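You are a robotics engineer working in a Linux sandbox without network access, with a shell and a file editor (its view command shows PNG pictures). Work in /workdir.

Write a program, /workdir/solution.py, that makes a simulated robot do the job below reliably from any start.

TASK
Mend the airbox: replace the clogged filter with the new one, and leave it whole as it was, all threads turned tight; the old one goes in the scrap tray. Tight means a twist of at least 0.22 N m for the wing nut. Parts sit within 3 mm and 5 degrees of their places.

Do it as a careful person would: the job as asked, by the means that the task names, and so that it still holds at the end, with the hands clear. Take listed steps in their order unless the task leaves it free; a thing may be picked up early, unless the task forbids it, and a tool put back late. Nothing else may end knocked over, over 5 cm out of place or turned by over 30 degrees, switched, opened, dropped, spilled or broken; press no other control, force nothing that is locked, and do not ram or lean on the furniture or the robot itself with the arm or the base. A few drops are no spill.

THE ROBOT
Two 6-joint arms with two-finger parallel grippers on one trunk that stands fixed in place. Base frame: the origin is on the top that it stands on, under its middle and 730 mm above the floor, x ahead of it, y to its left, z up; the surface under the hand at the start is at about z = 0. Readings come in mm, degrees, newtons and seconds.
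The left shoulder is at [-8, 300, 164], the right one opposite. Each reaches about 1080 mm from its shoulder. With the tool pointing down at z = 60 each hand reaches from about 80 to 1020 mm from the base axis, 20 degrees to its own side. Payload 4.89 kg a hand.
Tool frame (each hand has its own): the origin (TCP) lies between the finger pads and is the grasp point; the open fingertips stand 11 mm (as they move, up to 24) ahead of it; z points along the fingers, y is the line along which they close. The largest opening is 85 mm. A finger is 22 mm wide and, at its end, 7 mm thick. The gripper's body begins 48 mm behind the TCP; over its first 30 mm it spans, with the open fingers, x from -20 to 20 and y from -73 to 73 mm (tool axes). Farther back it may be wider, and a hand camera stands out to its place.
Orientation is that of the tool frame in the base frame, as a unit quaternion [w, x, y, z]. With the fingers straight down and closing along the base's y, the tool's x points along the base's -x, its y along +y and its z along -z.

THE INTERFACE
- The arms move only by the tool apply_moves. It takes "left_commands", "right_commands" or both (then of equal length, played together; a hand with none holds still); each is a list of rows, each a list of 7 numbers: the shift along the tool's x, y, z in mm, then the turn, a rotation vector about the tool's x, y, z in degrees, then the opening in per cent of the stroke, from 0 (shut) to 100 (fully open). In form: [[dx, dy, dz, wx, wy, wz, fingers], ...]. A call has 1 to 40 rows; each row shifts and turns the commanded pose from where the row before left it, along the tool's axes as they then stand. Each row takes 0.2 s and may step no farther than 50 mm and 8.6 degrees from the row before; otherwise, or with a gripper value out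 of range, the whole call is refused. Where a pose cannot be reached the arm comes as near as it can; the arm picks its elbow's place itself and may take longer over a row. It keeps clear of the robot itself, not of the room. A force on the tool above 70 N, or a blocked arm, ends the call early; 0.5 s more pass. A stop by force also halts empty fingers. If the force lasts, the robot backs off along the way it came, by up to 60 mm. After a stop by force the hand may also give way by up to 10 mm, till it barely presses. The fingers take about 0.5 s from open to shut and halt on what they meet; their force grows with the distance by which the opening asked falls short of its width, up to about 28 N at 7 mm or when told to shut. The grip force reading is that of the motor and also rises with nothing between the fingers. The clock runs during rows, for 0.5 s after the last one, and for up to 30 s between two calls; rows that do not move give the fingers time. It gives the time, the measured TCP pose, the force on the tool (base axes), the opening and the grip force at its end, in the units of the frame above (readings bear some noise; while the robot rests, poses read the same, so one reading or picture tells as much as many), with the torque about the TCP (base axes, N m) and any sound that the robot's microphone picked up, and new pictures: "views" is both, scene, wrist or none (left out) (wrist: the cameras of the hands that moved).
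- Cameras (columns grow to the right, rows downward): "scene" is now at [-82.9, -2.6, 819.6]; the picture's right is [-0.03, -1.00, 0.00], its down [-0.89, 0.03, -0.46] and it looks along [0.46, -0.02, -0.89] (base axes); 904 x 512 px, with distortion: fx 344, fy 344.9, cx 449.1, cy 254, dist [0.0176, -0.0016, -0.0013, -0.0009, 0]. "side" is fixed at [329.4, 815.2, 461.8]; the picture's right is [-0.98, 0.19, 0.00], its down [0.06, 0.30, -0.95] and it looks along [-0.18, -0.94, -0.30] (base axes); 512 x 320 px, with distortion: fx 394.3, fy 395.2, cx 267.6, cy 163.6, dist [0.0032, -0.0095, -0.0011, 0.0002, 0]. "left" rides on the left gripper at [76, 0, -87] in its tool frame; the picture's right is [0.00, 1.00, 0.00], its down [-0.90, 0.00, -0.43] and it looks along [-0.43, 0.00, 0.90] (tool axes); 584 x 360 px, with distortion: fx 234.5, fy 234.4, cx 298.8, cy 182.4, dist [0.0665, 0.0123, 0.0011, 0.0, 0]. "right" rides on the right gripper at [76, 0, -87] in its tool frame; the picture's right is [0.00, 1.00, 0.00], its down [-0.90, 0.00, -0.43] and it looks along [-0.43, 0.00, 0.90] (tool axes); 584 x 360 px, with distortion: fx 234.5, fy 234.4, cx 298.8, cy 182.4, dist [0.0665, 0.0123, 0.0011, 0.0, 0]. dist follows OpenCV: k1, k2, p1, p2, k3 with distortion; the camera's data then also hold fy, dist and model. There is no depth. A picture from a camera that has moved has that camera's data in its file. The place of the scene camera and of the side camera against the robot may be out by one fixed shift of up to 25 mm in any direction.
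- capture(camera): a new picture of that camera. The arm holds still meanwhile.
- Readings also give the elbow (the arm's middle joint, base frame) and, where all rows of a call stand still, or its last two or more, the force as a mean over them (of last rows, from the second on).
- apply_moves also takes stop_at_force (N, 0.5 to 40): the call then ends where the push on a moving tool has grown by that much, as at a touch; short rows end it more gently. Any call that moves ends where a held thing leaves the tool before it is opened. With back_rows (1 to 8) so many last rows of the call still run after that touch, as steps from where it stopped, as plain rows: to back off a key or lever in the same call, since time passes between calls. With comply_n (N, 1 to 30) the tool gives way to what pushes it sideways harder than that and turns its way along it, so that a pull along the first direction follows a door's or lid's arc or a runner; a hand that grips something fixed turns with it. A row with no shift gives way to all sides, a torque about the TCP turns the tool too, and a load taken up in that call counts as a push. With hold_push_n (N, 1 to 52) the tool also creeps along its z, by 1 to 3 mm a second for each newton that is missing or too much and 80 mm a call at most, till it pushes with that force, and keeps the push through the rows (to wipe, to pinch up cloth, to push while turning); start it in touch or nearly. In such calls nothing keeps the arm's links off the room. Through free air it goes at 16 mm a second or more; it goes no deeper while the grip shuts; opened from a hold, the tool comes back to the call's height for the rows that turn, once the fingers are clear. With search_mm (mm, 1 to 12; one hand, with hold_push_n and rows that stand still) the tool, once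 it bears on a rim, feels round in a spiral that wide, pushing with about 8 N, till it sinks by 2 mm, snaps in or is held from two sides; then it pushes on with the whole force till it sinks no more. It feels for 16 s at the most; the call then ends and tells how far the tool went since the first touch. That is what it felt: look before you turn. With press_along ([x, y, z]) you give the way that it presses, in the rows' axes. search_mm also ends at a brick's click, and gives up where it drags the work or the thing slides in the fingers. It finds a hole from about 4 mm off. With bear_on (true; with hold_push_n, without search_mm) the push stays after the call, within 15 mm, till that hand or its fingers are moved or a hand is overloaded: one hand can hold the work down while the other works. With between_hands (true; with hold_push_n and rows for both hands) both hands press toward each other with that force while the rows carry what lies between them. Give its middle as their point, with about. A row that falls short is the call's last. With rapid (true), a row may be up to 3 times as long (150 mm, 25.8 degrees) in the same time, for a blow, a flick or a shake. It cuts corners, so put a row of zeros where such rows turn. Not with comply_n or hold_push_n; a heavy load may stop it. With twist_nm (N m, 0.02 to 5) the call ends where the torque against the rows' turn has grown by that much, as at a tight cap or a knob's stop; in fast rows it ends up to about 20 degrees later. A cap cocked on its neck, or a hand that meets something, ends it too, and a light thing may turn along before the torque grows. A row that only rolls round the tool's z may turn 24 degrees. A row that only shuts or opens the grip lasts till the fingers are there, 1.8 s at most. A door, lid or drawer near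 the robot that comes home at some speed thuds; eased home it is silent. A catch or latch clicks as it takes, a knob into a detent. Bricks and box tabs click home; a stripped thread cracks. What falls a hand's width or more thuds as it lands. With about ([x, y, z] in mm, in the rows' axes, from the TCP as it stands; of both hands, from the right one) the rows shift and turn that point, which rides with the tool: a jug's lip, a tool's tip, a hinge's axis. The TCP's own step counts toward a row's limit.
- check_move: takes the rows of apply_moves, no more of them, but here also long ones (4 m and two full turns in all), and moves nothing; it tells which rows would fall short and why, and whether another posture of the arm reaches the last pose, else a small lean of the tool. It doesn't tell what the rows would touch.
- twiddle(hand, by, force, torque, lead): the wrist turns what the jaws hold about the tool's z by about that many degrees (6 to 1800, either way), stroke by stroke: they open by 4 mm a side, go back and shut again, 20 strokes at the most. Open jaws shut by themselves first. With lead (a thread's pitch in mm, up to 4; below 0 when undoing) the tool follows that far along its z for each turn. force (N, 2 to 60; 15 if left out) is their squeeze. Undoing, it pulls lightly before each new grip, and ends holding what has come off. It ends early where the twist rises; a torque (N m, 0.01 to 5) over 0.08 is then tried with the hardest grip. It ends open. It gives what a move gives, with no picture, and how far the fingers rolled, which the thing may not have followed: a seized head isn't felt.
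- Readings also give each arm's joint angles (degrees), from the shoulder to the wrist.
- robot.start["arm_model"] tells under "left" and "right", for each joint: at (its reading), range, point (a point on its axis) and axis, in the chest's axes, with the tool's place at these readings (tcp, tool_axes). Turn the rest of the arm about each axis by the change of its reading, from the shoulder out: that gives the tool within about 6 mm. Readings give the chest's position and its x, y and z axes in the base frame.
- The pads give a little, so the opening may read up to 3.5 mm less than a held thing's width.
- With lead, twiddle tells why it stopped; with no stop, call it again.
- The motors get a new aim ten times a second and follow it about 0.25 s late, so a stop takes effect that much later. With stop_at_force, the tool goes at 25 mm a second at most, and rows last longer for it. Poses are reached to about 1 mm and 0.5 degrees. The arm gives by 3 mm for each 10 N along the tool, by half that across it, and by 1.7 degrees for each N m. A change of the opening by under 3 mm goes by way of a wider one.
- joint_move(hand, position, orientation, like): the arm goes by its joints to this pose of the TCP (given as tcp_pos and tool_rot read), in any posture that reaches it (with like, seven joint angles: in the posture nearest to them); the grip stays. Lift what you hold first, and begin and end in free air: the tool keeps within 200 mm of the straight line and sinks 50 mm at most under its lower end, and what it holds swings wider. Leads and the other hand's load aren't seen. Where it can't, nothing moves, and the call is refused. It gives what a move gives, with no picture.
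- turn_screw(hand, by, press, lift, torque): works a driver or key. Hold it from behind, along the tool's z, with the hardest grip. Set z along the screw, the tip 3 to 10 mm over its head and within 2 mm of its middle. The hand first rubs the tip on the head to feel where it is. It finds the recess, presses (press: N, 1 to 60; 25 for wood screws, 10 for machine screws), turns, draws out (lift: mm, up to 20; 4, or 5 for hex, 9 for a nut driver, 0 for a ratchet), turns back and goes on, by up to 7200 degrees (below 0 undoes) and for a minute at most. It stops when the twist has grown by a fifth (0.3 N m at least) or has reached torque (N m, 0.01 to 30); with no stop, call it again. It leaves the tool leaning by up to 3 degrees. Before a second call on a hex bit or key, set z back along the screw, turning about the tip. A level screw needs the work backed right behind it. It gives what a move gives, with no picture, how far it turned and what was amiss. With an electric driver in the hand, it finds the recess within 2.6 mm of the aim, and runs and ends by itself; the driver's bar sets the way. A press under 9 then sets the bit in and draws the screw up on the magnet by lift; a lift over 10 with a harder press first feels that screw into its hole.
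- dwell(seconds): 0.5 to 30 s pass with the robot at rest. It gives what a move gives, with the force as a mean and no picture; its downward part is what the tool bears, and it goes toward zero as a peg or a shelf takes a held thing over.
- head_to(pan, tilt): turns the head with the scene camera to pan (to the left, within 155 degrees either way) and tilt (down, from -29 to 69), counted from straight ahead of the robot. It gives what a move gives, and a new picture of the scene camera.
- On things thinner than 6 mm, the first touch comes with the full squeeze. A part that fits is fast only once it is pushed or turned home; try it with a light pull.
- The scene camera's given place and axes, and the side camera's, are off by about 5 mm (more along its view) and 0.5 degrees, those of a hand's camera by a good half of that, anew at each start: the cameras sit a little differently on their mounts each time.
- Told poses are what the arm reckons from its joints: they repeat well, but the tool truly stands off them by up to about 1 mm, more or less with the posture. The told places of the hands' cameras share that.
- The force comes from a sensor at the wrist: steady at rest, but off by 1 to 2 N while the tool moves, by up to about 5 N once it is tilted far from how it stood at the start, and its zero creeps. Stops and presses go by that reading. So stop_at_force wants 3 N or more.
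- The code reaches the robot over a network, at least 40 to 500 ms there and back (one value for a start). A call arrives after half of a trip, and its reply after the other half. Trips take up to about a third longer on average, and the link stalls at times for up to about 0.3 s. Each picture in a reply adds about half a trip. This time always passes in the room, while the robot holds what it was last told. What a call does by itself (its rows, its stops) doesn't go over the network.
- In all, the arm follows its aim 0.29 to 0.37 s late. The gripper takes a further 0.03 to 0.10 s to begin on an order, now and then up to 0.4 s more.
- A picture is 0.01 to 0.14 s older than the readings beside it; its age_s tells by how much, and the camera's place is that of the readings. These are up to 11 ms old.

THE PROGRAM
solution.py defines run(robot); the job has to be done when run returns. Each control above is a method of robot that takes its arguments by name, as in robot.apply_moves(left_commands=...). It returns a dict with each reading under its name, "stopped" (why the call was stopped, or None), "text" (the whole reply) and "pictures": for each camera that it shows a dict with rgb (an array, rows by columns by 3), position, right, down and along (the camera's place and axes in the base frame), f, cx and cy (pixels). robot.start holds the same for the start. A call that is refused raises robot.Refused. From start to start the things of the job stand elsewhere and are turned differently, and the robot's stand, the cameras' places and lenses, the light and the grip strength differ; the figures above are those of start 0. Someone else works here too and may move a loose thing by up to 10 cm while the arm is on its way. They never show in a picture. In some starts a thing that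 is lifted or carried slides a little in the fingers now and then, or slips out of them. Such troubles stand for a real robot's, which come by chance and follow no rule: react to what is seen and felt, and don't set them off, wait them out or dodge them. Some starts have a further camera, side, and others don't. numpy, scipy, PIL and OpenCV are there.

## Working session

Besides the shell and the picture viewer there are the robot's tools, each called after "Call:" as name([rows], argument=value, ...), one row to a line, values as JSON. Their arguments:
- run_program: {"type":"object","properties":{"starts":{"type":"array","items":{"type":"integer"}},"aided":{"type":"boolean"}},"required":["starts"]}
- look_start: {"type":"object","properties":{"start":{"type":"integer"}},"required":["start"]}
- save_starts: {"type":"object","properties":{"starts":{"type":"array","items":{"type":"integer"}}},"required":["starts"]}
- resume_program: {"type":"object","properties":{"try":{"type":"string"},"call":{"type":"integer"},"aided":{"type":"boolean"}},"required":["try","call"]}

Start 0 reads:
t: 0.0
left_tcp_pos: [560.5, -17.2, 379.9]
left_tool_rot: [-0.001, 0.0, 1.0, 0.0]
left_wrist_force: [0.0, 0.0, 0.0]
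left_moment: [0.0, 0.0, 0.0]
left_grip_width: 85.2
left_grip_force: 0.1
left_joint angles: [29.5, 22.8, 0.0, 57.4, 80.2, 89.9, 29.5]
left_elbow: [200.0, 333.0, 556.1]
right_tcp_pos: [500.1, -613.2, 394.8]
right_tool_rot: [0.001, 0.0, 1.0, -0.001]
right_wrist_force: [0.0, 0.0, 0.0]
right_moment: [0.0, 0.0, 0.0]
right_grip_width: 85.2
right_grip_force: 0.1
right_joint angles: [-39.9, -3.8, 0.0, 86.7, 83.0, 90.1, -39.9]
right_elbow: [43.0, -397.1, 587.8]
chest position: [0.2, 0.2, 164.1]
chest axes: [[1.0, 0.0004, 0.0], [-0.0004, 1.0, 0.0], [0.0, 0.0, 1.0]]
head pan, tilt: [-1.9, 62.4]
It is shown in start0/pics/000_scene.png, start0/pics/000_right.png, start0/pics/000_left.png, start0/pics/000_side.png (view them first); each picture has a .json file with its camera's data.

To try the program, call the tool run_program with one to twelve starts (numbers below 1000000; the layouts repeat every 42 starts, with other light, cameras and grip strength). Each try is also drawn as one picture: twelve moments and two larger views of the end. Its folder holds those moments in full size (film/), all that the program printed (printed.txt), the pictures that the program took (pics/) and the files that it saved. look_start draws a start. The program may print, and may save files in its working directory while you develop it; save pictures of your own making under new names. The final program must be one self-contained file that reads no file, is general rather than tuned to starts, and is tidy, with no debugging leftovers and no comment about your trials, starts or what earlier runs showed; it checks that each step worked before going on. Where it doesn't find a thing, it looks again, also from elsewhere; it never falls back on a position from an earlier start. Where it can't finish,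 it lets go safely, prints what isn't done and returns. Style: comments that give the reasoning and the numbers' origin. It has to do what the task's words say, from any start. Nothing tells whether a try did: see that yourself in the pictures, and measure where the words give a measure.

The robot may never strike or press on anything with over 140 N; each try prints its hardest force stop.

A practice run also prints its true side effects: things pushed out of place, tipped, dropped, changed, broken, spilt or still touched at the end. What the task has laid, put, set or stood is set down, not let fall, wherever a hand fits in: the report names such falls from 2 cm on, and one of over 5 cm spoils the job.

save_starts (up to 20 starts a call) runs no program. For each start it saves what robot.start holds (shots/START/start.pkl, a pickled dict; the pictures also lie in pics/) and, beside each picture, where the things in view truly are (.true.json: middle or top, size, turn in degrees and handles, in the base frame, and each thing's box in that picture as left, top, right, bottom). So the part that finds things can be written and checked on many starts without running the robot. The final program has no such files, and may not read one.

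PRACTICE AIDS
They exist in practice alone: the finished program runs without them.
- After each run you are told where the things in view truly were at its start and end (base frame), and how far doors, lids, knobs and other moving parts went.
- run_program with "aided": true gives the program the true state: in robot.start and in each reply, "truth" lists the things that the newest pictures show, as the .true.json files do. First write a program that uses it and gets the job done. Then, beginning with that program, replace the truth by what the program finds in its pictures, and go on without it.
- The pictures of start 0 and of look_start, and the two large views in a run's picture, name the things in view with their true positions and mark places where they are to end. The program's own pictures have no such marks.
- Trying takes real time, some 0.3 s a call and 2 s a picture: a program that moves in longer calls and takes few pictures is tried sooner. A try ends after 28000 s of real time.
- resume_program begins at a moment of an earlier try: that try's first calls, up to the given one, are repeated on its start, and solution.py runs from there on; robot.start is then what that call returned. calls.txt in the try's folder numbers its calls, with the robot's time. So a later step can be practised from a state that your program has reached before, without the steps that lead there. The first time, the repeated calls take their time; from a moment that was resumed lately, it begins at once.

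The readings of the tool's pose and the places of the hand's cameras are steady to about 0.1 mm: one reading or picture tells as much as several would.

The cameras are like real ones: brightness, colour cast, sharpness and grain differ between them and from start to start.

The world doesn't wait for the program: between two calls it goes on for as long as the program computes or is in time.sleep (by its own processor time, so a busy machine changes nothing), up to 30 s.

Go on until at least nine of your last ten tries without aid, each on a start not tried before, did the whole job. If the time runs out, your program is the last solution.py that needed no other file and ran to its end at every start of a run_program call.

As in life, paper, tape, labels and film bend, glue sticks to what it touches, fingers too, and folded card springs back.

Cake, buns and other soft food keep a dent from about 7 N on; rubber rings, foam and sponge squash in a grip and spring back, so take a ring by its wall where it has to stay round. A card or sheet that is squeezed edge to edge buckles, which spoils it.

```bash
cd /workdir; ls -laR . | head -50; for f in start0/pics/*.json; do echo $f; cat $f; echo; done; nproc; python3 -V
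```

```text
.:
total 16
drwxr-xr-x  4 agent agent 4096 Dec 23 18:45 .
drwxr-xr-x 22 root  root  4096 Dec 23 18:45 ..
drwxr-xr-x  2 agent agent 4096 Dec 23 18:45 pics
drwxr-xr-x  3 agent agent 4096 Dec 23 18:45 start0

./pics:
total 8
drwxr-xr-x 2 agent agent 4096 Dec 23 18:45 .
drwxr-xr-x 4 agent agent 4096 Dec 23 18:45 ..

./start0:
total 12
drwxr-xr-x 3 agent agent 4096 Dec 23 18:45 .
drwxr-xr-x 4 agent agent 4096 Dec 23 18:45 ..
drwxr-xr-x 2 agent agent 4096 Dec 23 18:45 pics

./start0/pics:
total 1424
drwxr-xr-x 2 agent agent   4096 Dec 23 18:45 .
drwxr-xr-x 3 agent agent   4096 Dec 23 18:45 ..
-rw-r--r-- 1 agent agent    264 Jan  1  1970 000_left.json
-rw-r--r-- 1 agent agent 302607 Jan  1  1970 000_left.png
-rw-r--r-- 1 agent agent    266 Jan  1  1970 000_right.json
-rw-r--r-- 1 agent agent 203841 Jan  1  1970 000_right.png
-rw-r--r-- 1 agent agent    274 Jan  1  1970 000_scene.json
-rw-r--r-- 1 agent agent 700771 Jan  1  1970 000_scene.png
-rw-r--r-- 1 agent agent    273 Jan  1  1970 000_side.json
-rw-r--r-- 1 agent agent 217578 Jan  1  1970 000_side.png
start0/pics/000_left.json
{"position": [484.6, -17.4, 466.2], "right": [-0.001, 1.0, 0.0007], "down": [0.9029, 0.0007, 0.4299], "along": [0.4299, 0.0011, -0.9029], "f": 234.5, "cx": 298.8, "cy": 182.4, "fy": 234.4, "dist": [0.0665, 0.0123, 0.0011, 0.0, 0], "model": "radial", "age_s": 0.03}
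start0/pics/000_right.json
{"position": [423.6, -612.6, 480.6], "right": [-0.0013, 1.0, -0.0011], "down": [0.902, 0.0015, 0.4316], "along": [0.4316, -0.0005, -0.902], "f": 234.5, "cx": 298.8, "cy": 182.4, "fy": 234.4, "dist": [0.0665, 0.0123, 0.0011, 0.0, 0], "model": "radial", "age_s": 0.05}
start0/pics/000_scene.json
{"position": [-82.9, -2.6, 819.6], "right": [-0.0331, -0.9995, 0.0], "down": [-0.8854, 0.0293, -0.464], "along": [0.4637, -0.0153, -0.8859], "f": 344.0, "cx": 449.1, "cy": 254.0, "fy": 344.9, "dist": [0.0176, -0.0016, -0.0013, -0.0009, 0], "model": "radial", "age_s": 0.031}
start0/pics/000_side.json
{"position": [329.4, 815.2, 461.8], "right": [-0.982, 0.1888, 0.0], "down": [0.0575, 0.2992, -0.9525], "along": [-0.1799, -0.9353, -0.3047], "f": 394.3, "cx": 267.6, "cy": 163.6, "fy": 395.2, "dist": [0.0032, -0.0095, -0.0011, 0.0002, 0], "model": "radial", "age_s": 0.061}
2
Python 3.13.15
```

View /workdir/start0/pics/000_scene.png

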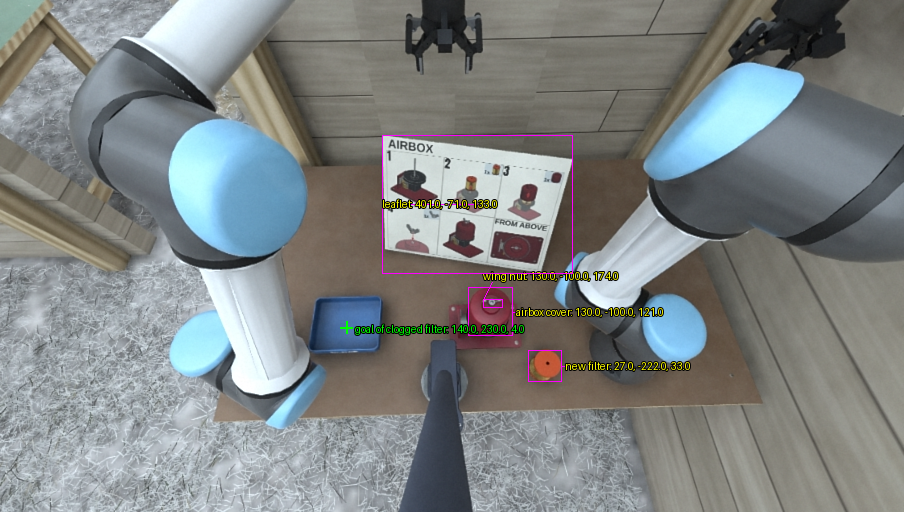

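View /workdir/start0/pics/000_right.png

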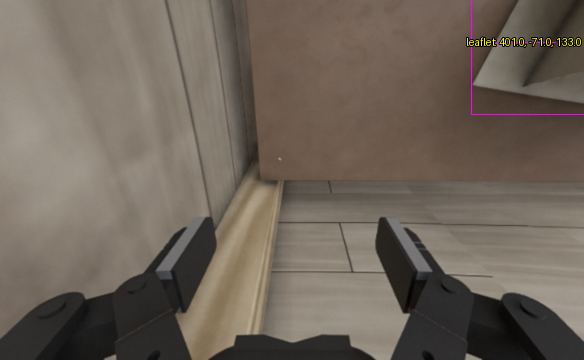

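View /workdir/start0/pics/000_left.png

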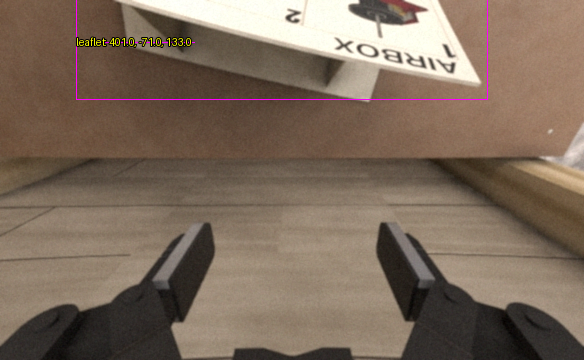

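View /workdir/start0/pics/000_side.png

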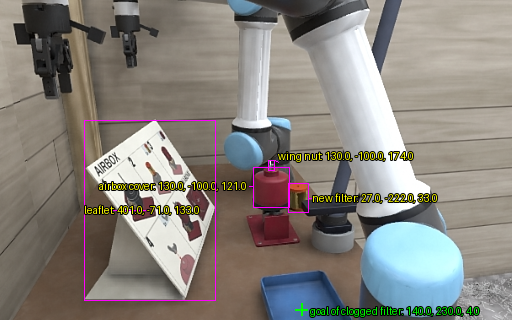

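Call:
save_starts(starts=[0,1,2,3,4,5,6,7,8,9,10,11,12,13,14,15,16,17,18,19])

```text
shots/0: start.pkl, pics/000_scene.true.json, pics/000_right.true.json, pics/000_left.true.json, pics/000_side.true.json
shots/1: start.pkl, pics/000_scene.true.json, pics/000_right.true.json, pics/000_left.true.json, pics/000_side.true.json
shots/2: start.pkl, pics/000_scene.true.json, pics/000_right.true.json, pics/000_left.true.json, pics/000_side.true.json
shots/3: start.pkl, pics/000_scene.true.json, pics/000_right.true.json, pics/000_left.true.json, pics/000_side.true.json
shots/4: start.pkl, pics/000_scene.true.json, pics/000_right.true.json, pics/000_left.true.json, pics/000_side.true.json
shots/5: start.pkl, pics/000_scene.true.json, pics/000_right.true.json, pics/000_left.true.json, pics/000_side.true.json
shots/6: start.pkl, pics/000_scene.true.json, pics/000_right.true.json, pics/000_left.true.json, pics/000_side.true.json
shots/7: start.pkl, pics/000_scene.true.json, pics/000_right.true.json, pics/000_left.true.json, pics/000_side.true.json
shots/8: start.pkl, pics/000_scene.true.json, pics/000_right.true.json, pics/000_left.true.json, pics/000_side.true.json
shots/9: start.pkl, pics/000_scene.true.json, pics/000_right.true.json, pics/000_left.true.json, pics/000_side.true.json
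shots/10: start.pkl, pics/000_scene.true.json, pics/000_right.true.json, pics/000_left.true.json, pics/000_side.true.json
shots/11: start.pkl, pics/000_scene.true.json, pics/000_right.true.json, pics/000_left.true.json, pics/000_side.true.json
shots/12: start.pkl, pics/000_scene.true.json, pics/000_right.true.json, pics/000_left.true.json, pics/000_side.true.json
shots/13: start.pkl, pics/000_scene.true.json, pics/000_right.true.json, pics/000_left.true.json, pics/000_side.true.json
shots/14: start.pkl, pics/000_scene.true.json, pics/000_right.true.json, pics/000_left.true.json, pics/000_side.true.json
shots/15: start.pkl, pics/000_scene.true.json, pics/000_right.true.json, pics/000_left.true.json, pics/000_side.true.json
shots/16: start.pkl, pics/000_scene.true.json, pics/000_right.true.json, pics/000_left.true.json, pics/000_side.true.json
shots/17: start.pkl, pics/000_scene.true.json, pics/000_right.true.json, pics/000_left.true.json, pics/000_side.true.json
shots/18: start.pkl, pics/000_scene.true.json, pics/000_right.true.json, pics/000_left.true.json, pics/000_side.true.json
shots/19: start.pkl, pics/000_scene.true.json, pics/000_right.true.json, pics/000_left.true.json, pics/000_side.true.json
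```

Call:
save_starts(starts=[20,21,22,23,24,25,26,27,28,29,30,31,32,33,34,35,36,37,38,39])

```text
shots/20: start.pkl, pics/000_scene.true.json, pics/000_right.true.json, pics/000_left.true.json, pics/000_side.true.json
shots/21: start.pkl, pics/000_scene.true.json, pics/000_right.true.json, pics/000_left.true.json, pics/000_side.true.json
shots/22: start.pkl, pics/000_scene.true.json, pics/000_right.true.json, pics/000_left.true.json, pics/000_side.true.json
shots/23: start.pkl, pics/000_scene.true.json, pics/000_right.true.json, pics/000_left.true.json, pics/000_side.true.json
shots/24: start.pkl, pics/000_scene.true.json, pics/000_right.true.json, pics/000_left.true.json, pics/000_side.true.json
shots/25: start.pkl, pics/000_scene.true.json, pics/000_right.true.json, pics/000_left.true.json, pics/000_side.true.json
shots/26: start.pkl, pics/000_scene.true.json, pics/000_right.true.json, pics/000_left.true.json, pics/000_side.true.json
shots/27: start.pkl, pics/000_scene.true.json, pics/000_right.true.json, pics/000_left.true.json, pics/000_side.true.json
shots/28: start.pkl, pics/000_scene.true.json, pics/000_right.true.json, pics/000_left.true.json, pics/000_side.true.json
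shots/29: start.pkl, pics/000_scene.true.json, pics/000_right.true.json, pics/000_left.true.json, pics/000_side.true.json
shots/30: start.pkl, pics/000_scene.true.json, pics/000_right.true.json, pics/000_left.true.json, pics/000_side.true.json
shots/31: start.pkl, pics/000_scene.true.json, pics/000_right.true.json, pics/000_left.true.json, pics/000_side.true.json
shots/32: start.pkl, pics/000_scene.true.json, pics/000_right.true.json, pics/000_left.true.json, pics/000_side.true.json
shots/33: start.pkl, pics/000_scene.true.json, pics/000_right.true.json, pics/000_left.true.json, pics/000_side.true.json
shots/34: start.pkl, pics/000_scene.true.json, pics/000_right.true.json, pics/000_left.true.json, pics/000_side.true.json
shots/35: start.pkl, pics/000_scene.true.json, pics/000_right.true.json, pics/000_left.true.json, pics/000_side.true.json
shots/36: start.pkl, pics/000_scene.true.json, pics/000_right.true.json, pics/000_left.true.json, pics/000_side.true.json
shots/37: start.pkl, pics/000_scene.true.json, pics/000_right.true.json, pics/000_left.true.json, pics/000_side.true.json
shots/38: start.pkl, pics/000_scene.true.json, pics/000_right.true.json, pics/000_left.true.json, pics/000_side.true.json
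shots/39: start.pkl, pics/000_scene.true.json, pics/000_right.true.json, pics/000_left.true.json, pics/000_side.true.json
```

```bash
cd /workdir; ls -R shots/0; cat shots/0/pics/000_scene.true.json; echo; cat shots/0/pics/000_side.true.json; python3 -c "
import pickle
d=pickle.load(open('shots/0/start.pkl','rb'))
for k,v in d.items():
    if k=='pictures':
        for c,p in v.items(): print(c,{a:(b if a!='rgb' else b.shape) for a,b in p.items()})
    else: print(k,':',v)
"
```

```text
shots/0:
pics
start.pkl

shots/0/pics:
000_left.json
000_left.png
000_left.true.json
000_right.json
000_right.png
000_right.true.json
000_scene.json
000_scene.png
000_scene.true.json
000_side.json
000_side.png
000_side.true.json
{"time_s": 0.0, "things": [{"name": "new filter", "centre": [27.0, -222.0, 33.0], "size": [53.0, 56.0, 66.0], "yaw": 158.0, "tilt": 0, "foot_top_z": [0.0, 66.0], "box": [528, 350, 561, 381]}, {"name": "airbox cover", "centre": [130.0, -100.0, 121.0], "size": [86.0, 86.0, 86.0], "yaw": -90.0, "tilt": 0, "foot_top_z": [78.0, 164.0], "box": [468, 287, 512, 335]}, {"name": "wing nut", "centre": [130.0, -100.0, 174.0], "size": [38.0, 14.0, 19.0], "yaw": -90.0, "tilt": 0, "foot_top_z": [164.0, 183.0], "box": [483, 299, 502, 307]}, {"name": "scrap tray", "top": [140.0, 230.0, 4.0], "size": [150.0, 120.0], "yaw": -90.0}, {"name": "leaflet", "centre": [401.0, -71.0, 133.0], "size": [420.0, 193.0, 265.0], "yaw": -101.0, "tilt": 0, "foot_top_z": [0.0, 265.0], "box": [382, 135, 572, 273]}]}
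{"time_s": 0.0, "things": [{"name": "new filter", "centre": [27.0, -222.0, 33.0], "size": [53.0, 56.0, 66.0], "yaw": 158.0, "tilt": 0, "foot_top_z": [0.0, 66.0], "box": [288, 183, 308, 212]}, {"name": "airbox cover", "centre": [130.0, -100.0, 121.0], "size": [86.0, 86.0, 86.0], "yaw": -90.0, "tilt": 0, "foot_top_z": [78.0, 164.0], "box": [253, 167, 289, 207]}, {"name": "wing nut", "centre": [130.0, -100.0, 174.0], "size": [38.0, 14.0, 19.0], "yaw": -90.0, "tilt": 0, "foot_top_z": [164.0, 183.0], "box": [268, 160, 274, 170]}, {"name": "scrap tray", "top": [140.0, 230.0, 4.0], "size": [150.0, 120.0], "yaw": -90.0}, {"name": "leaflet", "centre": [401.0, -71.0, 133.0], "size": [420.0, 193.0, 265.0], "yaw": -101.0, "tilt": 0, "foot_top_z": [0.0, 265.0], "box": [84, 120, 215, 300]}]}stopped : None
text : t: 0.0
left_tcp_pos: [560.5, -17.2, 379.9]
left_tool_rot: [-0.001, 0.0, 1.0, 0.0]
left_wrist_force: [0.0, 0.0, 0.0]
left_moment: [0.0, 0.0, 0.0]
left_grip_width: 85.2
left_grip_force: 0.1
left_joint angles: [29.5, 22.8, 0.0, 57.4, 80.2, 89.9, 29.5]
left_elbow: [200.0, 333.0, 556.1]
right_tcp_pos: [500.1, -613.2, 394.8]
right_tool_rot: [0.001, 0.0, 1.0, -0.001]
right_wrist_force: [0.0, 0.0, 0.0]
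right_moment: [0.0, 0.0, 0.0]
right_grip_width: 85.2
right_grip_force: 0.1
right_joint angles: [-39.9, -3.8, 0.0, 86.7, 83.0, 90.1, -39.9]
right_elbow: [43.0, -397.1, 587.8]
chest position: [0.2, 0.2, 164.1]
chest axes: [[1.0, 0.0004, 0.0], [-0.0004, 1.0, 0.0], [0.0, 0.0, 1.0]]
head pan, tilt: [-1.9, 62.4]
t : 0.0
left_tcp_pos : [560.5, -17.2, 379.9]
left_tool_rot : [-0.001, 0.0, 1.0, 0.0]
left_wrist_force : [0.0, 0.0, 0.0]
left_moment : [0.0, 0.0, 0.0]
left_grip_width : 85.2
left_grip_force : 0.1
left_joint angles : [29.5, 22.8, 0.0, 57.4, 80.2, 89.9, 29.5]
left_elbow : [200.0, 333.0, 556.1]
right_tcp_pos : [500.1, -613.2, 394.8]
right_tool_rot : [0.001, 0.0, 1.0, -0.001]
right_wrist_force : [0.0, 0.0, 0.0]
right_moment : [0.0, 0.0, 0.0]
right_grip_width : 85.2
right_grip_force : 0.1
right_joint angles : [-39.9, -3.8, 0.0, 86.7, 83.0, 90.1, -39.9]
right_elbow : [43.0, -397.1, 587.8]
chest position : [0.2, 0.2, 164.1]
chest axes : [[1.0, 0.0004, 0.0], [-0.0004, 1.0, 0.0], [0.0, 0.0, 1.0]]
head pan, tilt : [-1.9, 62.4]
scene {'position': array([-82.9,  -2.6, 819.6]), 'right': array([-0.0331, -0.9995,  0.    ]), 'down': array([-0.8854,  0.0293, -0.464 ]), 'along': array([ 0.4637, -0.0153, -0.8859]), 'f': 344.0, 'cx': 449.1, 'cy': 254.0, 'fy': 344.9, 'dist': array([ 0.0176, -0.0016, -0.0013, -0.0009,  0.    ]), 'model': 'radial', 'age_s': 0.031, 'rgb': (512, 904, 3)}
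right {'position': array([ 423.6, -612.6,  480.6]), 'right': array([-0.0013,  1.    , -0.0011]), 'down': array([0.902 , 0.0015, 0.4316]), 'along': array([ 4.316e-01, -5.000e-04, -9.020e-01]), 'f': 234.5, 'cx': 298.8, 'cy': 182.4, 'fy': 234.4, 'dist': array([0.0665, 0.0123, 0.0011, 0.    , 0.    ]), 'model': 'radial', 'age_s': 0.05, 'rgb': (360, 584, 3)}
left {'position': array([484.6, -17.4, 466.2]), 'right': array([-1.e-03,  1.e+00,  7.e-04]), 'down': array([9.029e-01, 7.000e-04, 4.299e-01]), 'along': array([ 0.4299,  0.0011, -0.9029]), 'f': 234.5, 'cx': 298.8, 'cy': 182.4, 'fy': 234.4, 'dist': array([0.0665, 0.0123, 0.0011, 0.    , 0.    ]), 'model': 'radial', 'age_s': 0.03, 'rgb': (360, 584, 3)}
side {'position': array([329.4, 815.2, 461.8]), 'right': array([-0.982 ,  0.1888,  0.    ]), 'down': array([ 0.0575,  0.2992, -0.9525]), 'along': array([-0.1799, -0.9353, -0.3047]), 'f': 394.3, 'cx': 267.6, 'cy': 163.6, 'fy': 395.2, 'dist': array([ 0.0032, -0.0095, -0.0011,  0.0002,  0.    ]), 'model': 'radial', 'age_s': 0.061, 'rgb': (320, 512, 3)}
arm_model : {'left': {'at': [29.51, 22.81, 0.0, 57.44, 80.23, 89.94, 29.51], 'range': [[-170.0, 170.0], [-95.0, 112.0], [0.0, 0.0], [2.0, 164.0], [-66.0, 273.0], [-170.0, 170.0], [-175.0, 175.0]], 'point': [[60.0, 420.0, 0.0], [-8.0, 299.9, 0.0], [-8.0, 299.9, 0.0], [200.0, 332.7, 391.8], [536.2, 142.5, 458.1], [473.7, 31.9, 458.1], [560.6, -17.4, 358.1]], 'axis': [[0.0, 0.0, -1.0], [0.4925, 0.8703, 0.0], [0.0, 0.0, 0.0], [0.4925, 0.8703, 0.0], [-0.4925, -0.8703, 0.0], [0.8703, -0.4925, -0.0005], [0.0009, 0.0006, 1.0]], 'slides': [False, False, False, False, False, False, False], 'tcp': [560.5, -17.5, 216.1], 'tool_axes': [[-1.0, 0.0, 0.0009], [0.0, 1.0, -0.0006], [-0.0009, -0.0006, -1.0]]}, 'right': {'at': [-39.88, -3.79, 0.0, 86.67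, 83.02, 90.06, -39.87], 'range': [[-170.0, 170.0], [-95.0, 112.0], [0.0, 0.0], [2.0, 164.0], [-66.0, 273.0], [-170.0, 170.0], [-175.0, 175.0]], 'point': [[60.0, -420.0, 0.0], [148.5, -314.1, 0.0], [148.5, -314.1, 0.0], [42.9, -396.6, 424.1], [341.4, -646.0, 472.7], [422.8, -548.5, 472.7], [499.7, -612.9, 373.0]], 'axis': [[0.0, 0.0, 1.0], [0.6411, 0.7674, 0.0], [0.0, 0.0, 0.0], [0.6411, 0.7674, 0.0], [-0.6411, -0.7674, 0.0], [-0.7674, 0.6411, -0.0026], [0.0013, -0.0025, -1.0]], 'slides': [False, False, False, False, False, False, False], 'tcp': [499.9, -613.3, 230.9], 'tool_axes': [[-1.0, 0.0001, -0.0013], [0.0001, 1.0, -0.0025], [0.0013, -0.0025, -1.0]]}}
```

Call:
save_starts(starts=[40,41,42,43,44,45])

```text
shots/40: start.pkl, pics/000_scene.true.json, pics/000_right.true.json, pics/000_left.true.json, pics/000_side.true.json
shots/41: start.pkl, pics/000_scene.true.json, pics/000_right.true.json, pics/000_left.true.json, pics/000_side.true.json
shots/42: start.pkl, pics/000_scene.true.json, pics/000_right.true.json, pics/000_left.true.json, pics/000_side.true.json
shots/43: start.pkl, pics/000_scene.true.json, pics/000_right.true.json, pics/000_left.true.json, pics/000_side.true.json
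shots/44: start.pkl, pics/000_scene.true.json, pics/000_right.true.json, pics/000_left.true.json, pics/000_side.true.json
shots/45: start.pkl, pics/000_scene.true.json, pics/000_right.true.json, pics/000_left.true.json, pics/000_side.true.json
```

```bash
cd /workdir; cat > tbl.py <<'E'
import json,pickle,sys
for s in range(46):
    try: d=pickle.load(open(f'shots/{s}/start.pkl','rb'))
    except: continue
    t=json.load(open(f'shots/{s}/pics/000_scene.true.json'))['things']
    o=f'{s:2d} '
    for x in t:
        o+=f"{x['name'][:8]} {[int(v) for v in x.get('centre',x.get('top'))]} {[int(v) for v in x['size']]} {int(x['yaw'])}|"
    print(o)
    print('     ',d['left_tcp_pos'],d['right_tcp_pos'],d['chest position'],d['head pan, tilt'],list(d['pictures']),d['pictures']['scene']['position'])
E
python3 tbl.py
```

```text
 0 new filt [27, -222, 33] [53, 56, 66] 158|airbox c [130, -100, 121] [86, 86, 86] -90|wing nut [130, -100, 174] [38, 14, 19] -90|scrap tr [140, 230, 4] [150, 120] -90|leaflet [401, -71, 133] [420, 193, 265] -101|
      [560.5, -17.2, 379.9] [500.1, -613.2, 394.8] [0.2, 0.2, 164.1] [-1.9, 62.4] ['scene', 'right', 'left', 'side'] [-82.9  -2.6 819.6]
 1 new filt [152, -265, 33] [53, 56, 66] -145|airbox c [130, -100, 121] [86, 86, 86] -90|wing nut [130, -100, 174] [38, 14, 19] -90|scrap tr [140, 230, 4] [150, 120] -90|leaflet [386, -161, 133] [420, 193, 265] -83|Traceback (most recent call last):
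  File "/workdir/tbl.py", line 10, in <module>
    print('     ',d['left_tcp_pos'],d['right_tcp_pos'],d['chest position'],d['head pan, tilt'],list(d['pictures']),d['pictures']['scene']['position'])
                                                                           ~^^^^^^^^^^^^^^^^^^
KeyError: 'head pan, tilt'
```

```bash
cd /workdir; sed -i "s/d\['head pan, tilt'\]/d.get('head pan, tilt')/; s/d\['chest position'\]/d.get('chest position')/" tbl.py; python3 tbl.py
```

```text
 0 new filt [27, -222, 33] [53, 56, 66] 158|airbox c [130, -100, 121] [86, 86, 86] -90|wing nut [130, -100, 174] [38, 14, 19] -90|scrap tr [140, 230, 4] [150, 120] -90|leaflet [401, -71, 133] [420, 193, 265] -101|
      [560.5, -17.2, 379.9] [500.1, -613.2, 394.8] [0.2, 0.2, 164.1] [-1.9, 62.4] ['scene', 'right', 'left', 'side'] [-82.9  -2.6 819.6]
 1 new filt [152, -265, 33] [53, 56, 66] -145|airbox c [130, -100, 121] [86, 86, 86] -90|wing nut [130, -100, 174] [38, 14, 19] -90|scrap tr [140, 230, 4] [150, 120] -90|leaflet [386, -161, 133] [420, 193, 265] -83|
      [474.6, 13.7, 432.0] [419.6, -569.6, 459.3] [-0.1, 0.1, 164.0] None ['scene', 'right', 'left', 'side'] [-274.2  283.9  987.1]
 2 new filt [277, -133, 33] [53, 56, 66] 151|airbox c [130, -100, 121] [86, 86, 86] -90|wing nut [130, -100, 174] [38, 14, 19] -90|scrap tr [140, 230, 4] [150, 120] -90|leaflet [468, -135, 133] [420, 193, 265] -84|
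      [466.7, 86.9, 402.6] [423.0, -368.6, 453.3] [-0.0, 0.2, 164.1] None ['scene', 'right', 'left', 'side'] [-136.9 -106.5 1072.8]
 3 new filt [275, 251, 33] [53, 56, 66] 131|airbox c [170, 100, 121] [86, 86, 86] 90|wing nut [170, 100, 174] [38, 14, 19] 90|scrap tr [160, -230, 4] [150, 120] 90|
      [492.8, 529.6, 425.1] [470.1, -65.7, 394.7] [-0.1, -0.1, 164.1] None ['scene', 'right', 'left', 'side'] [ 1017.7 -1072.6  1168.8]
 4 new filt [177, -366, 33] [53, 56, 66] 10|airbox c [130, -100, 121] [86, 86, 86] -90|wing nut [130, -100, 174] [38, 14, 19] -90|scrap tr [140, 230, 4] [150, 120] -90|leaflet [447, -93, 133] [420, 193, 265] -75|
      [559.3, -41.8, 374.6] [375.1, -416.5, 431.4] [0.0, 0.1, 164.0] [-3.8, 71.6] ['scene', 'right', 'left', 'side'] [-99.1  -4.  808.4]
 5 new filt [158, -230, 33] [53, 56, 66] -55|airbox c [130, -100, 121] [86, 86, 86] -90|wing nut [130, -100, 174] [38, 14, 19] -90|scrap tr [140, 230, 4] [150, 120] -90|leaflet [488, -111, 133] [420, 193, 265] -102|
      [473.7, 25.6, 466.9] [503.3, -590.5, 386.2] [-0.2, -0.1, 164.0] None ['scene', 'right', 'left', 'side'] [506.3 625.2 773.5]
 6 new filt [194, -319, 33] [53, 56, 66] 104|airbox c [130, -100, 121] [86, 86, 86] -90|wing nut [130, -100, 174] [38, 14, 19] -90|scrap tr [140, 230, 4] [150, 120] -90|leaflet [399, 25, 133] [420, 193, 265] -92|
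      [381.7, -68.4, 411.7] [374.9, -480.7, 378.0] [0.0, -0.0, 164.1] None ['scene', 'right', 'left', 'side'] [ 530.7 -517.   928.6]
 7 new filt [289, -202, 33] [53, 56, 66] 63|airbox c [130, -100, 121] [86, 86, 86] -90|wing nut [130, -100, 174] [38, 14, 19] -90|scrap tr [140, 230, 4] [150, 120] -90|leaflet [477, -33, 133] [420, 193, 265] -79|
      [472.7, 42.1, 452.8] [495.7, -444.4, 369.6] [-0.1, 0.1, 164.1] None ['scene', 'right', 'left', 'side'] [-439.1  343.9  772.5]
 8 new filt [138, -238, 33] [53, 56, 66] 28|airbox c [130, -100, 121] [86, 86, 86] -90|wing nut [130, -100, 174] [38, 14, 19] -90|scrap tr [140, 230, 4] [150, 120] -90|leaflet [404, -230, 133] [420, 193, 265] -93|
      [561.0, 10.9, 360.7] [536.3, -598.4, 410.4] [-0.0, 0.0, 163.9] [9.5, 62.6] ['scene', 'right', 'left', 'side'] [-84.3  12.7 819.2]
 9 new filt [8, -152, 33] [53, 56, 66] -5|airbox c [130, -100, 121] [86, 86, 86] -90|wing nut [130, -100, 174] [38, 14, 19] -90|scrap tr [140, 230, 4] [150, 120] -90|leaflet [424, -100, 133] [420, 193, 265] -91|
      [475.1, -13.0, 424.5] [447.0, -515.2, 364.0] [-0.0, -0.1, 164.1] None ['scene', 'right', 'left', 'side'] [-351.7  410.   906. ]
10 new filt [159, -280, 33] [53, 56, 66] 37|airbox c [130, -100, 121] [86, 86, 86] -90|wing nut [130, -100, 174] [38, 14, 19] -90|scrap tr [140, 230, 4] [150, 120] -90|leaflet [388, 7, 133] [420, 193, 265] -87|
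      [384.9, -55.4, 385.3] [445.2, -604.0, 456.4] [0.1, 0.1, 164.2] None ['scene', 'right', 'left', 'side'] [581.3 489.3 883.9]
11 new filt [91, -274, 33] [53, 56, 66] -72|airbox c [130, -100, 121] [86, 86, 86] -90|wing nut [130, -100, 174] [38, 14, 19] -90|scrap tr [140, 230, 4] [150, 120] -90|leaflet [408, -91, 133] [420, 193, 265] -73|
      [473.5, -21.1, 432.2] [368.2, -499.5, 433.2] [0.2, 0.2, 164.0] None ['scene', 'right', 'left', 'side'] [-358.   183.9  935.4]
12 new filt [162, -245, 33] [53, 56, 66] 46|airbox c [130, -100, 121] [86, 86, 86] -90|wing nut [130, -100, 174] [38, 14, 19] -90|scrap tr [140, 230, 4] [150, 120] -90|leaflet [450, 4, 133] [420, 193, 265] -77|
      [472.0, -52.8, 452.5] [492.4, -626.8, 393.9] [0.2, -0.0, 164.0] None ['scene', 'right', 'left', 'side'] [-373.4  893.2 1516.7]
13 new filt [230, -207, 33] [53, 56, 66] -46|airbox c [130, -100, 121] [86, 86, 86] -90|wing nut [130, -100, 174] [38, 14, 19] -90|scrap tr [140, 230, 4] [150, 120] -90|leaflet [429, -100, 133] [420, 193, 265] -89|
      [474.5, -18.9, 437.5] [440.5, -347.6, 460.3] [0.0, 0.0, 163.9] [5.7, 67.7] ['scene', 'right', 'left', 'side'] [-92.2   6.8 812.9]
14 new filt [231, -196, 33] [53, 56, 66] -176|airbox c [130, -100, 121] [86, 86, 86] -90|wing nut [130, -100, 174] [38, 14, 19] -90|scrap tr [140, 230, 4] [150, 120] -90|leaflet [441, -49, 133] [420, 193, 265] -99|
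      [468.4, 76.1, 456.3] [439.3, -350.0, 462.0] [-0.0, 0.1, 164.2] [13.3, 71.6] ['scene', 'right', 'left', 'side'] [-100.6   14.1  808.3]
15 new filt [246, -157, 33] [53, 56, 66] 42|airbox c [130, -100, 121] [86, 86, 86] -90|wing nut [130, -100, 174] [38, 14, 19] -90|scrap tr [140, 230, 4] [150, 120] -90|leaflet [434, -105, 133] [420, 193, 265] -93|
      [558.5, 60.8, 377.2] [462.8, -317.0, 395.7] [-0.1, 0.1, 164.0] [8.5, 58.2] ['scene', 'right', 'left', 'side'] [-77.3  12.4 825.4]
16 new filt [80, -276, 33] [53, 56, 66] 92|airbox c [130, -100, 121] [86, 86, 86] -90|wing nut [130, -100, 174] [38, 14, 19] -90|scrap tr [140, 230, 4] [150, 120] -90|leaflet [475, -191, 133] [420, 193, 265] -98|
      [554.6, -86.3, 368.3] [404.3, -442.5, 439.4] [0.0, 0.0, 164.0] None ['scene', 'right', 'left', 'side'] [-237.1  466.9  814.1]
17 new filt [381, 193, 33] [53, 56, 66] 7|airbox c [370, 0, 121] [86, 86, 86] 90|wing nut [370, 0, 174] [38, 14, 19] 90|scrap tr [360, -330, 4] [150, 120] 90|scrap tr [360, -330, 15] [160, 130, 30] 90|leaflet [171, 83, 133] [420, 193, 265] 87|
      [439.4, 180.0, 433.1] [514.5, -223.3, 369.8] [0.1, -0.0, 164.1] None ['scene', 'right', 'left', 'side'] [1078.1  456.1 1076.2]
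18 new filt [237, -342, 33] [53, 56, 66] 132|airbox c [130, -100, 121] [86, 86, 86] -90|wing nut [130, -100, 174] [38, 14, 19] -90|scrap tr [140, 230, 4] [150, 120] -90|leaflet [340, 12, 133] [420, 193, 265] -92|
      [471.0, -59.8, 401.8] [534.9, -568.7, 390.2] [0.0, -0.0, 163.9] [-5.4, 69.8] ['scene', 'right', 'left', 'side'] [-95.9  -6.  810.3]
19 new filt [119, -226, 33] [53, 56, 66] -48|airbox c [130, -100, 121] [86, 86, 86] -90|wing nut [130, -100, 174] [38, 14, 19] -90|scrap tr [140, 230, 4] [150, 120] -90|leaflet [389, -131, 133] [420, 193, 265] -73|
      [474.3, 11.4, 432.6] [471.5, -528.9, 386.5] [0.0, -0.0, 164.0] None ['scene', 'right', 'left', 'side'] [-493.  300. 1279.]
20 new filt [93, -224, 33] [53, 56, 66] 173|airbox c [130, -100, 121] [86, 86, 86] -90|wing nut [130, -100, 174] [38, 14, 19] -90|scrap tr [140, 230, 4] [150, 120] -90|leaflet [414, -146, 133] [420, 193, 265] -92|
      [474.1, -17.6, 409.0] [377.5, -478.6, 380.9] [0.1, -0.1, 163.8] None ['scene', 'right', 'left', 'side'] [372.4 426.6 938.2]
21 new filt [83, -275, 33] [53, 56, 66] -83|airbox c [130, -100, 121] [86, 86, 86] -90|wing nut [130, -100, 174] [38, 14, 19] -90|scrap tr [140, 230, 4] [150, 120] -90|leaflet [358, -2, 133] [420, 193, 265] -85|
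      [473.4, -35.3, 428.9] [395.2, -474.2, 412.0] [0.1, -0.1, 164.2] None ['scene', 'right', 'left', 'side'] [-348.   317.8  886.1]
22 new filt [41, -256, 33] [53, 56, 66] -84|airbox c [130, -100, 121] [86, 86, 86] -90|wing nut [130, -100, 174] [38, 14, 19] -90|scrap tr [140, 230, 4] [150, 120] -90|leaflet [408, -7, 133] [420, 193, 265] -86|
      [469.8, -68.2, 462.1] [375.8, -416.4, 444.4] [-0.0, -0.1, 163.9] None ['scene', 'right', 'left', 'side'] [-443.8  648.8 1102.8]
23 new filt [51, 213, 33] [53, 56, 66] -18|airbox c [170, 100, 121] [86, 86, 86] 90|wing nut [170, 100, 174] [38, 14, 19] 90|scrap tr [160, -230, 4] [150, 120] 90|
      [459.1, 539.0, 448.5] [388.2, 15.5, 457.6] [0.3, 0.2, 164.0] None ['scene', 'right', 'left', 'side'] [ 922.  -864.9 1438.9]
24 new filt [154, -231, 33] [53, 56, 66] 147|airbox c [130, -100, 121] [86, 86, 86] -90|wing nut [130, -100, 174] [38, 14, 19] -90|scrap tr [140, 230, 4] [150, 120] -90|leaflet [469, -99, 133] [420, 193, 265] -104|
      [474.7, -3.5, 417.0] [503.1, -436.5, 389.8] [0.0, 0.0, 164.0] None ['scene', 'right', 'left', 'side'] [ 649.4  782.5 1079.1]
25 new filt [31, -170, 33] [53, 56, 66] 84|airbox c [130, -100, 121] [86, 86, 86] -90|wing nut [130, -100, 174] [38, 14, 19] -90|scrap tr [140, 230, 4] [150, 120] -90|leaflet [391, -16, 133] [420, 193, 265] -98|
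      [474.8, 9.5, 399.6] [483.3, -493.5, 364.2] [-0.1, -0.2, 164.1] [15.0, 71.7] ['scene', 'right', 'left', 'side'] [-101.2   15.7  808.3]
26 new filt [-3, -190, 33] [53, 56, 66] 6|airbox c [130, -100, 121] [86, 86, 86] -90|wing nut [130, -100, 174] [38, 14, 19] -90|scrap tr [140, 230, 4] [150, 120] -90|leaflet [386, -190, 133] [420, 193, 265] -104|
      [474.7, 4.8, 430.1] [442.7, -541.6, 420.5] [-0.0, -0.1, 163.9] None ['scene', 'right', 'left', 'side'] [-379.3 -572.7  963.6]
27 new filt [132, -289, 33] [53, 56, 66] 101|airbox c [130, -100, 121] [86, 86, 86] -90|wing nut [130, -100, 174] [38, 14, 19] -90|scrap tr [140, 230, 4] [150, 120] -90|leaflet [375, 20, 133] [420, 193, 265] -100|
      [555.5, -76.1, 362.2] [400.2, -595.1, 367.0] [-0.3, 0.0, 164.0] [-4.0, 61.4] ['scene', 'right', 'left', 'side'] [-81.5  -5.5 820.8]
28 new filt [149, 219, 33] [53, 56, 66] 15|airbox c [170, 100, 121] [86, 86, 86] 90|wing nut [170, 100, 174] [38, 14, 19] 90|scrap tr [160, -230, 4] [150, 120] 90|
      [400.5, 392.8, 429.7] [472.5, -42.9, 443.5] [-0.1, -0.0, 164.2] None ['scene', 'right', 'left', 'side'] [ 697.5 -859.4  886.2]
29 new filt [127, -240, 33] [53, 56, 66] -20|airbox c [130, -100, 121] [86, 86, 86] -90|wing nut [130, -100, 174] [38, 14, 19] -90|scrap tr [140, 230, 4] [150, 120] -90|leaflet [421, -16, 133] [420, 193, 265] -85|
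      [473.6, -36.0, 425.6] [400.5, -392.9, 451.8] [-0.1, -0.2, 164.0] None ['scene', 'right', 'left', 'side'] [843.6 818.  825.2]
30 new filt [174, -277, 33] [53, 56, 66] -42|airbox c [130, -100, 121] [86, 86, 86] -90|wing nut [130, -100, 174] [38, 14, 19] -90|scrap tr [140, 230, 4] [150, 120] -90|leaflet [439, 19, 133] [420, 193, 265] -93|
      [472.3, -43.9, 441.7] [388.1, -452.4, 422.3] [0.2, 0.1, 164.2] None ['scene', 'right', 'left', 'side'] [-322.7  505.3  700.8]
31 new filt [99, -253, 33] [53, 56, 66] 10|airbox c [130, -100, 121] [86, 86, 86] -90|wing nut [130, -100, 174] [38, 14, 19] -90|scrap tr [140, 230, 4] [150, 120] -90|leaflet [392, -106, 133] [420, 193, 265] -92|
      [471.9, -50.9, 414.3] [548.0, -550.7, 409.5] [-0.2, -0.1, 164.2] [-14.1, 71.7] ['scene', 'right', 'left', 'side'] [-100.9  -14.9  808.3]
32 new filt [36, -183, 33] [53, 56, 66] 83|airbox c [130, -100, 121] [86, 86, 86] -90|wing nut [130, -100, 174] [38, 14, 19] -90|scrap tr [140, 230, 4] [150, 120] -90|leaflet [428, -197, 133] [420, 193, 265] -100|
      [473.9, 28.6, 418.5] [480.0, -610.4, 414.3] [0.1, 0.1, 164.0] None ['scene', 'right', 'left', 'side'] [-385.3  867.2 1591. ]
33 new filt [177, -212, 33] [53, 56, 66] 63|airbox c [130, -100, 121] [86, 86, 86] -90|wing nut [130, -100, 174] [38, 14, 19] -90|scrap tr [140, 230, 4] [150, 120] -90|leaflet [422, -41, 133] [420, 193, 265] -81|
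      [473.8, 32.1, 409.0] [532.7, -555.8, 423.6] [0.0, -0.1, 164.0] None ['scene', 'right', 'left', 'side'] [-362.7  286.9  938.4]
34 new filt [36, -231, 33] [53, 56, 66] -33|airbox c [130, -100, 121] [86, 86, 86] -90|wing nut [130, -100, 174] [38, 14, 19] -90|scrap tr [140, 230, 4] [150, 120] -90|leaflet [404, -41, 133] [420, 193, 265] -87|
      [474.6, -5.3, 390.7] [446.2, -538.8, 414.9] [-0.1, 0.1, 164.0] None ['scene', 'right', 'left', 'side'] [-454.7  922.2 1489.5]
35 new filt [202, -297, 33] [53, 56, 66] -72|airbox c [130, -100, 121] [86, 86, 86] -90|wing nut [130, -100, 174] [38, 14, 19] -90|scrap tr [140, 230, 4] [150, 120] -90|leaflet [412, -86, 133] [420, 193, 265] -71|
      [474.1, -20.4, 449.1] [455.7, -515.8, 386.3] [-0.1, -0.0, 164.0] None ['scene', 'right', 'left', 'side'] [ 715.8  697.1 1091.3]
36 new filt [215, -242, 33] [53, 56, 66] 121|airbox c [130, -100, 121] [86, 86, 86] -90|wing nut [130, -100, 174] [38, 14, 19] -90|scrap tr [140, 230, 4] [150, 120] -90|leaflet [481, -72, 133] [420, 193, 265] -102|
      [558.8, -44.6, 378.7] [421.1, -370.8, 418.6] [0.1, 0.0, 164.1] None ['scene', 'right', 'left', 'side'] [121.5 795.1 505.4]
37 new filt [506, -3, 33] [53, 56, 66] 179|airbox c [370, 0, 121] [86, 86, 86] 90|wing nut [370, 0, 174] [38, 14, 19] 90|scrap tr [360, -330, 4] [150, 120] 90|scrap tr [360, -330, 15] [160, 130, 30] 90|
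      [539.9, 154.5, 381.5] [530.9, -408.4, 402.8] [0.0, -0.1, 164.0] None ['scene', 'right', 'left', 'side'] [ 876.3 -515.9  904.7]
38 new filt [47, -278, 33] [53, 56, 66] -138|airbox c [130, -100, 121] [86, 86, 86] -90|wing nut [130, -100, 174] [38, 14, 19] -90|scrap tr [140, 230, 4] [150, 120] -90|leaflet [391, -26, 133] [420, 193, 265] -79|
      [386.5, -34.3, 468.4] [348.8, -523.5, 418.8] [0.0, -0.0, 164.0] None ['scene', 'right', 'left', 'side'] [482.9 549.2 786.8]
39 new filt [242, 292, 33] [53, 56, 66] -179|airbox c [170, 100, 121] [86, 86, 86] 90|wing nut [170, 100, 174] [38, 14, 19] 90|scrap tr [160, -230, 4] [150, 120] 90|
      [458.1, 484.5, 460.4] [474.6, 20.0, 417.4] [-0.1, -0.0, 164.0] None ['scene', 'right', 'left', 'side'] [-302.  -195.6  985.2]
40 new filt [240, -78, 33] [53, 56, 66] 76|airbox c [130, -100, 121] [86, 86, 86] -90|wing nut [130, -100, 174] [38, 14, 19] -90|scrap tr [140, 230, 4] [150, 120] -90|leaflet [441, -199, 133] [420, 193, 265] -93|
      [470.3, 67.2, 454.9] [541.2, -304.0, 380.9] [-0.0, -0.2, 163.9] None ['scene', 'right', 'left', 'side'] [336.9 623.9 831.2]
41 new filt [14, -159, 33] [53, 56, 66] 5|airbox c [130, -100, 121] [86, 86, 86] -90|wing nut [130, -100, 174] [38, 14, 19] -90|scrap tr [140, 230, 4] [150, 120] -90|leaflet [356, -27, 133] [420, 193, 265] -89|
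      [559.3, 46.0, 362.5] [403.5, -389.8, 374.6] [-0.0, -0.1, 164.0] [35.0, 68.8] ['scene', 'right', 'left', 'side'] [-105.8   38.   811.6]
42 new filt [27, -222, 33] [53, 56, 66] 158|airbox c [130, -100, 121] [86, 86, 86] -90|wing nut [130, -100, 174] [38, 14, 19] -90|scrap tr [140, 230, 4] [150, 120] -90|leaflet [401, -71, 133] [420, 193, 265] -101|
      [382.7, -66.0, 437.9] [420.9, -425.4, 393.3] [-0.3, -0.1, 163.9] None ['scene', 'right', 'left', 'side'] [ 517.2  860.6 1027.8]
43 new filt [152, -265, 33] [53, 56, 66] -145|airbox c [130, -100, 121] [86, 86, 86] -90|wing nut [130, -100, 174] [38, 14, 19] -90|scrap tr [140, 230, 4] [150, 120] -90|leaflet [386, -161, 133] [420, 193, 265] -83|
      [474.3, -25.0, 413.7] [365.9, -424.9, 465.1] [-0.1, -0.1, 164.1] None ['scene', 'right', 'left', 'side'] [-480.7  554.4 1092.1]
44 new filt [277, -133, 33] [53, 56, 66] 151|airbox c [130, -100, 121] [86, 86, 86] -90|wing nut [130, -100, 174] [38, 14, 19] -90|scrap tr [140, 230, 4] [150, 120] -90|leaflet [468, -135, 133] [420, 193, 265] -84|
      [465.5, 91.7, 409.4] [548.8, -405.1, 424.5] [-0.0, -0.0, 164.2] None ['scene', 'right', 'left', 'side'] [-564.9  706.9 1537.9]
45 new filt [275, 251, 33] [53, 56, 66] 131|airbox c [170, 100, 121] [86, 86, 86] 90|wing nut [170, 100, 174] [38, 14, 19] 90|scrap tr [160, -230, 4] [150, 120] 90|
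      [386.2, 407.0, 446.0] [388.2, -10.6, 461.7] [0.2, 0.1, 164.0] None ['scene', 'right', 'left', 'side'] [ 579.8 -558.2  738.1]
```

```bash
cd /workdir; cat > mont.py <<'E'
import sys
from PIL import Image, ImageDraw
def mont(files,out,cols,w=None,labels=None):
    ims=[Image.open(f).convert('RGB') if isinstance(f,str) else f for f in files]
    if w: ims=[i.resize((w,int(i.height*w/i.width)),Image.LANCZOS) for i in ims]
    W=max(i.width for i in ims);H=max(i.height for i in ims)
    rows=(len(ims)+cols-1)//cols
    M=Image.new('RGB',(W*cols,H*rows))
    for k,i in enumerate(ims):
        M.paste(i,((k%cols)*W,(k//cols)*H))
        ImageDraw.Draw(M).text(((k%cols)*W+3,(k//cols)*H+3),labels[k] if labels else (files[k][-34:] if isinstance(files[k],str) else str(k)),fill=(255,255,0))
    M.save(out)
if __name__=='__main__':
    mont(sys.argv[4:],sys.argv[1],int(sys.argv[2]),int(sys.argv[3]) or None)
E
mkdir -p v; python3 mont.py v/a.png 3 660 $(for s in 1 2 3 5 6 7 12 17 23 37 36 39; do echo shots/$s/pics/000_scene.png; done)
```

```text
(no output)
```

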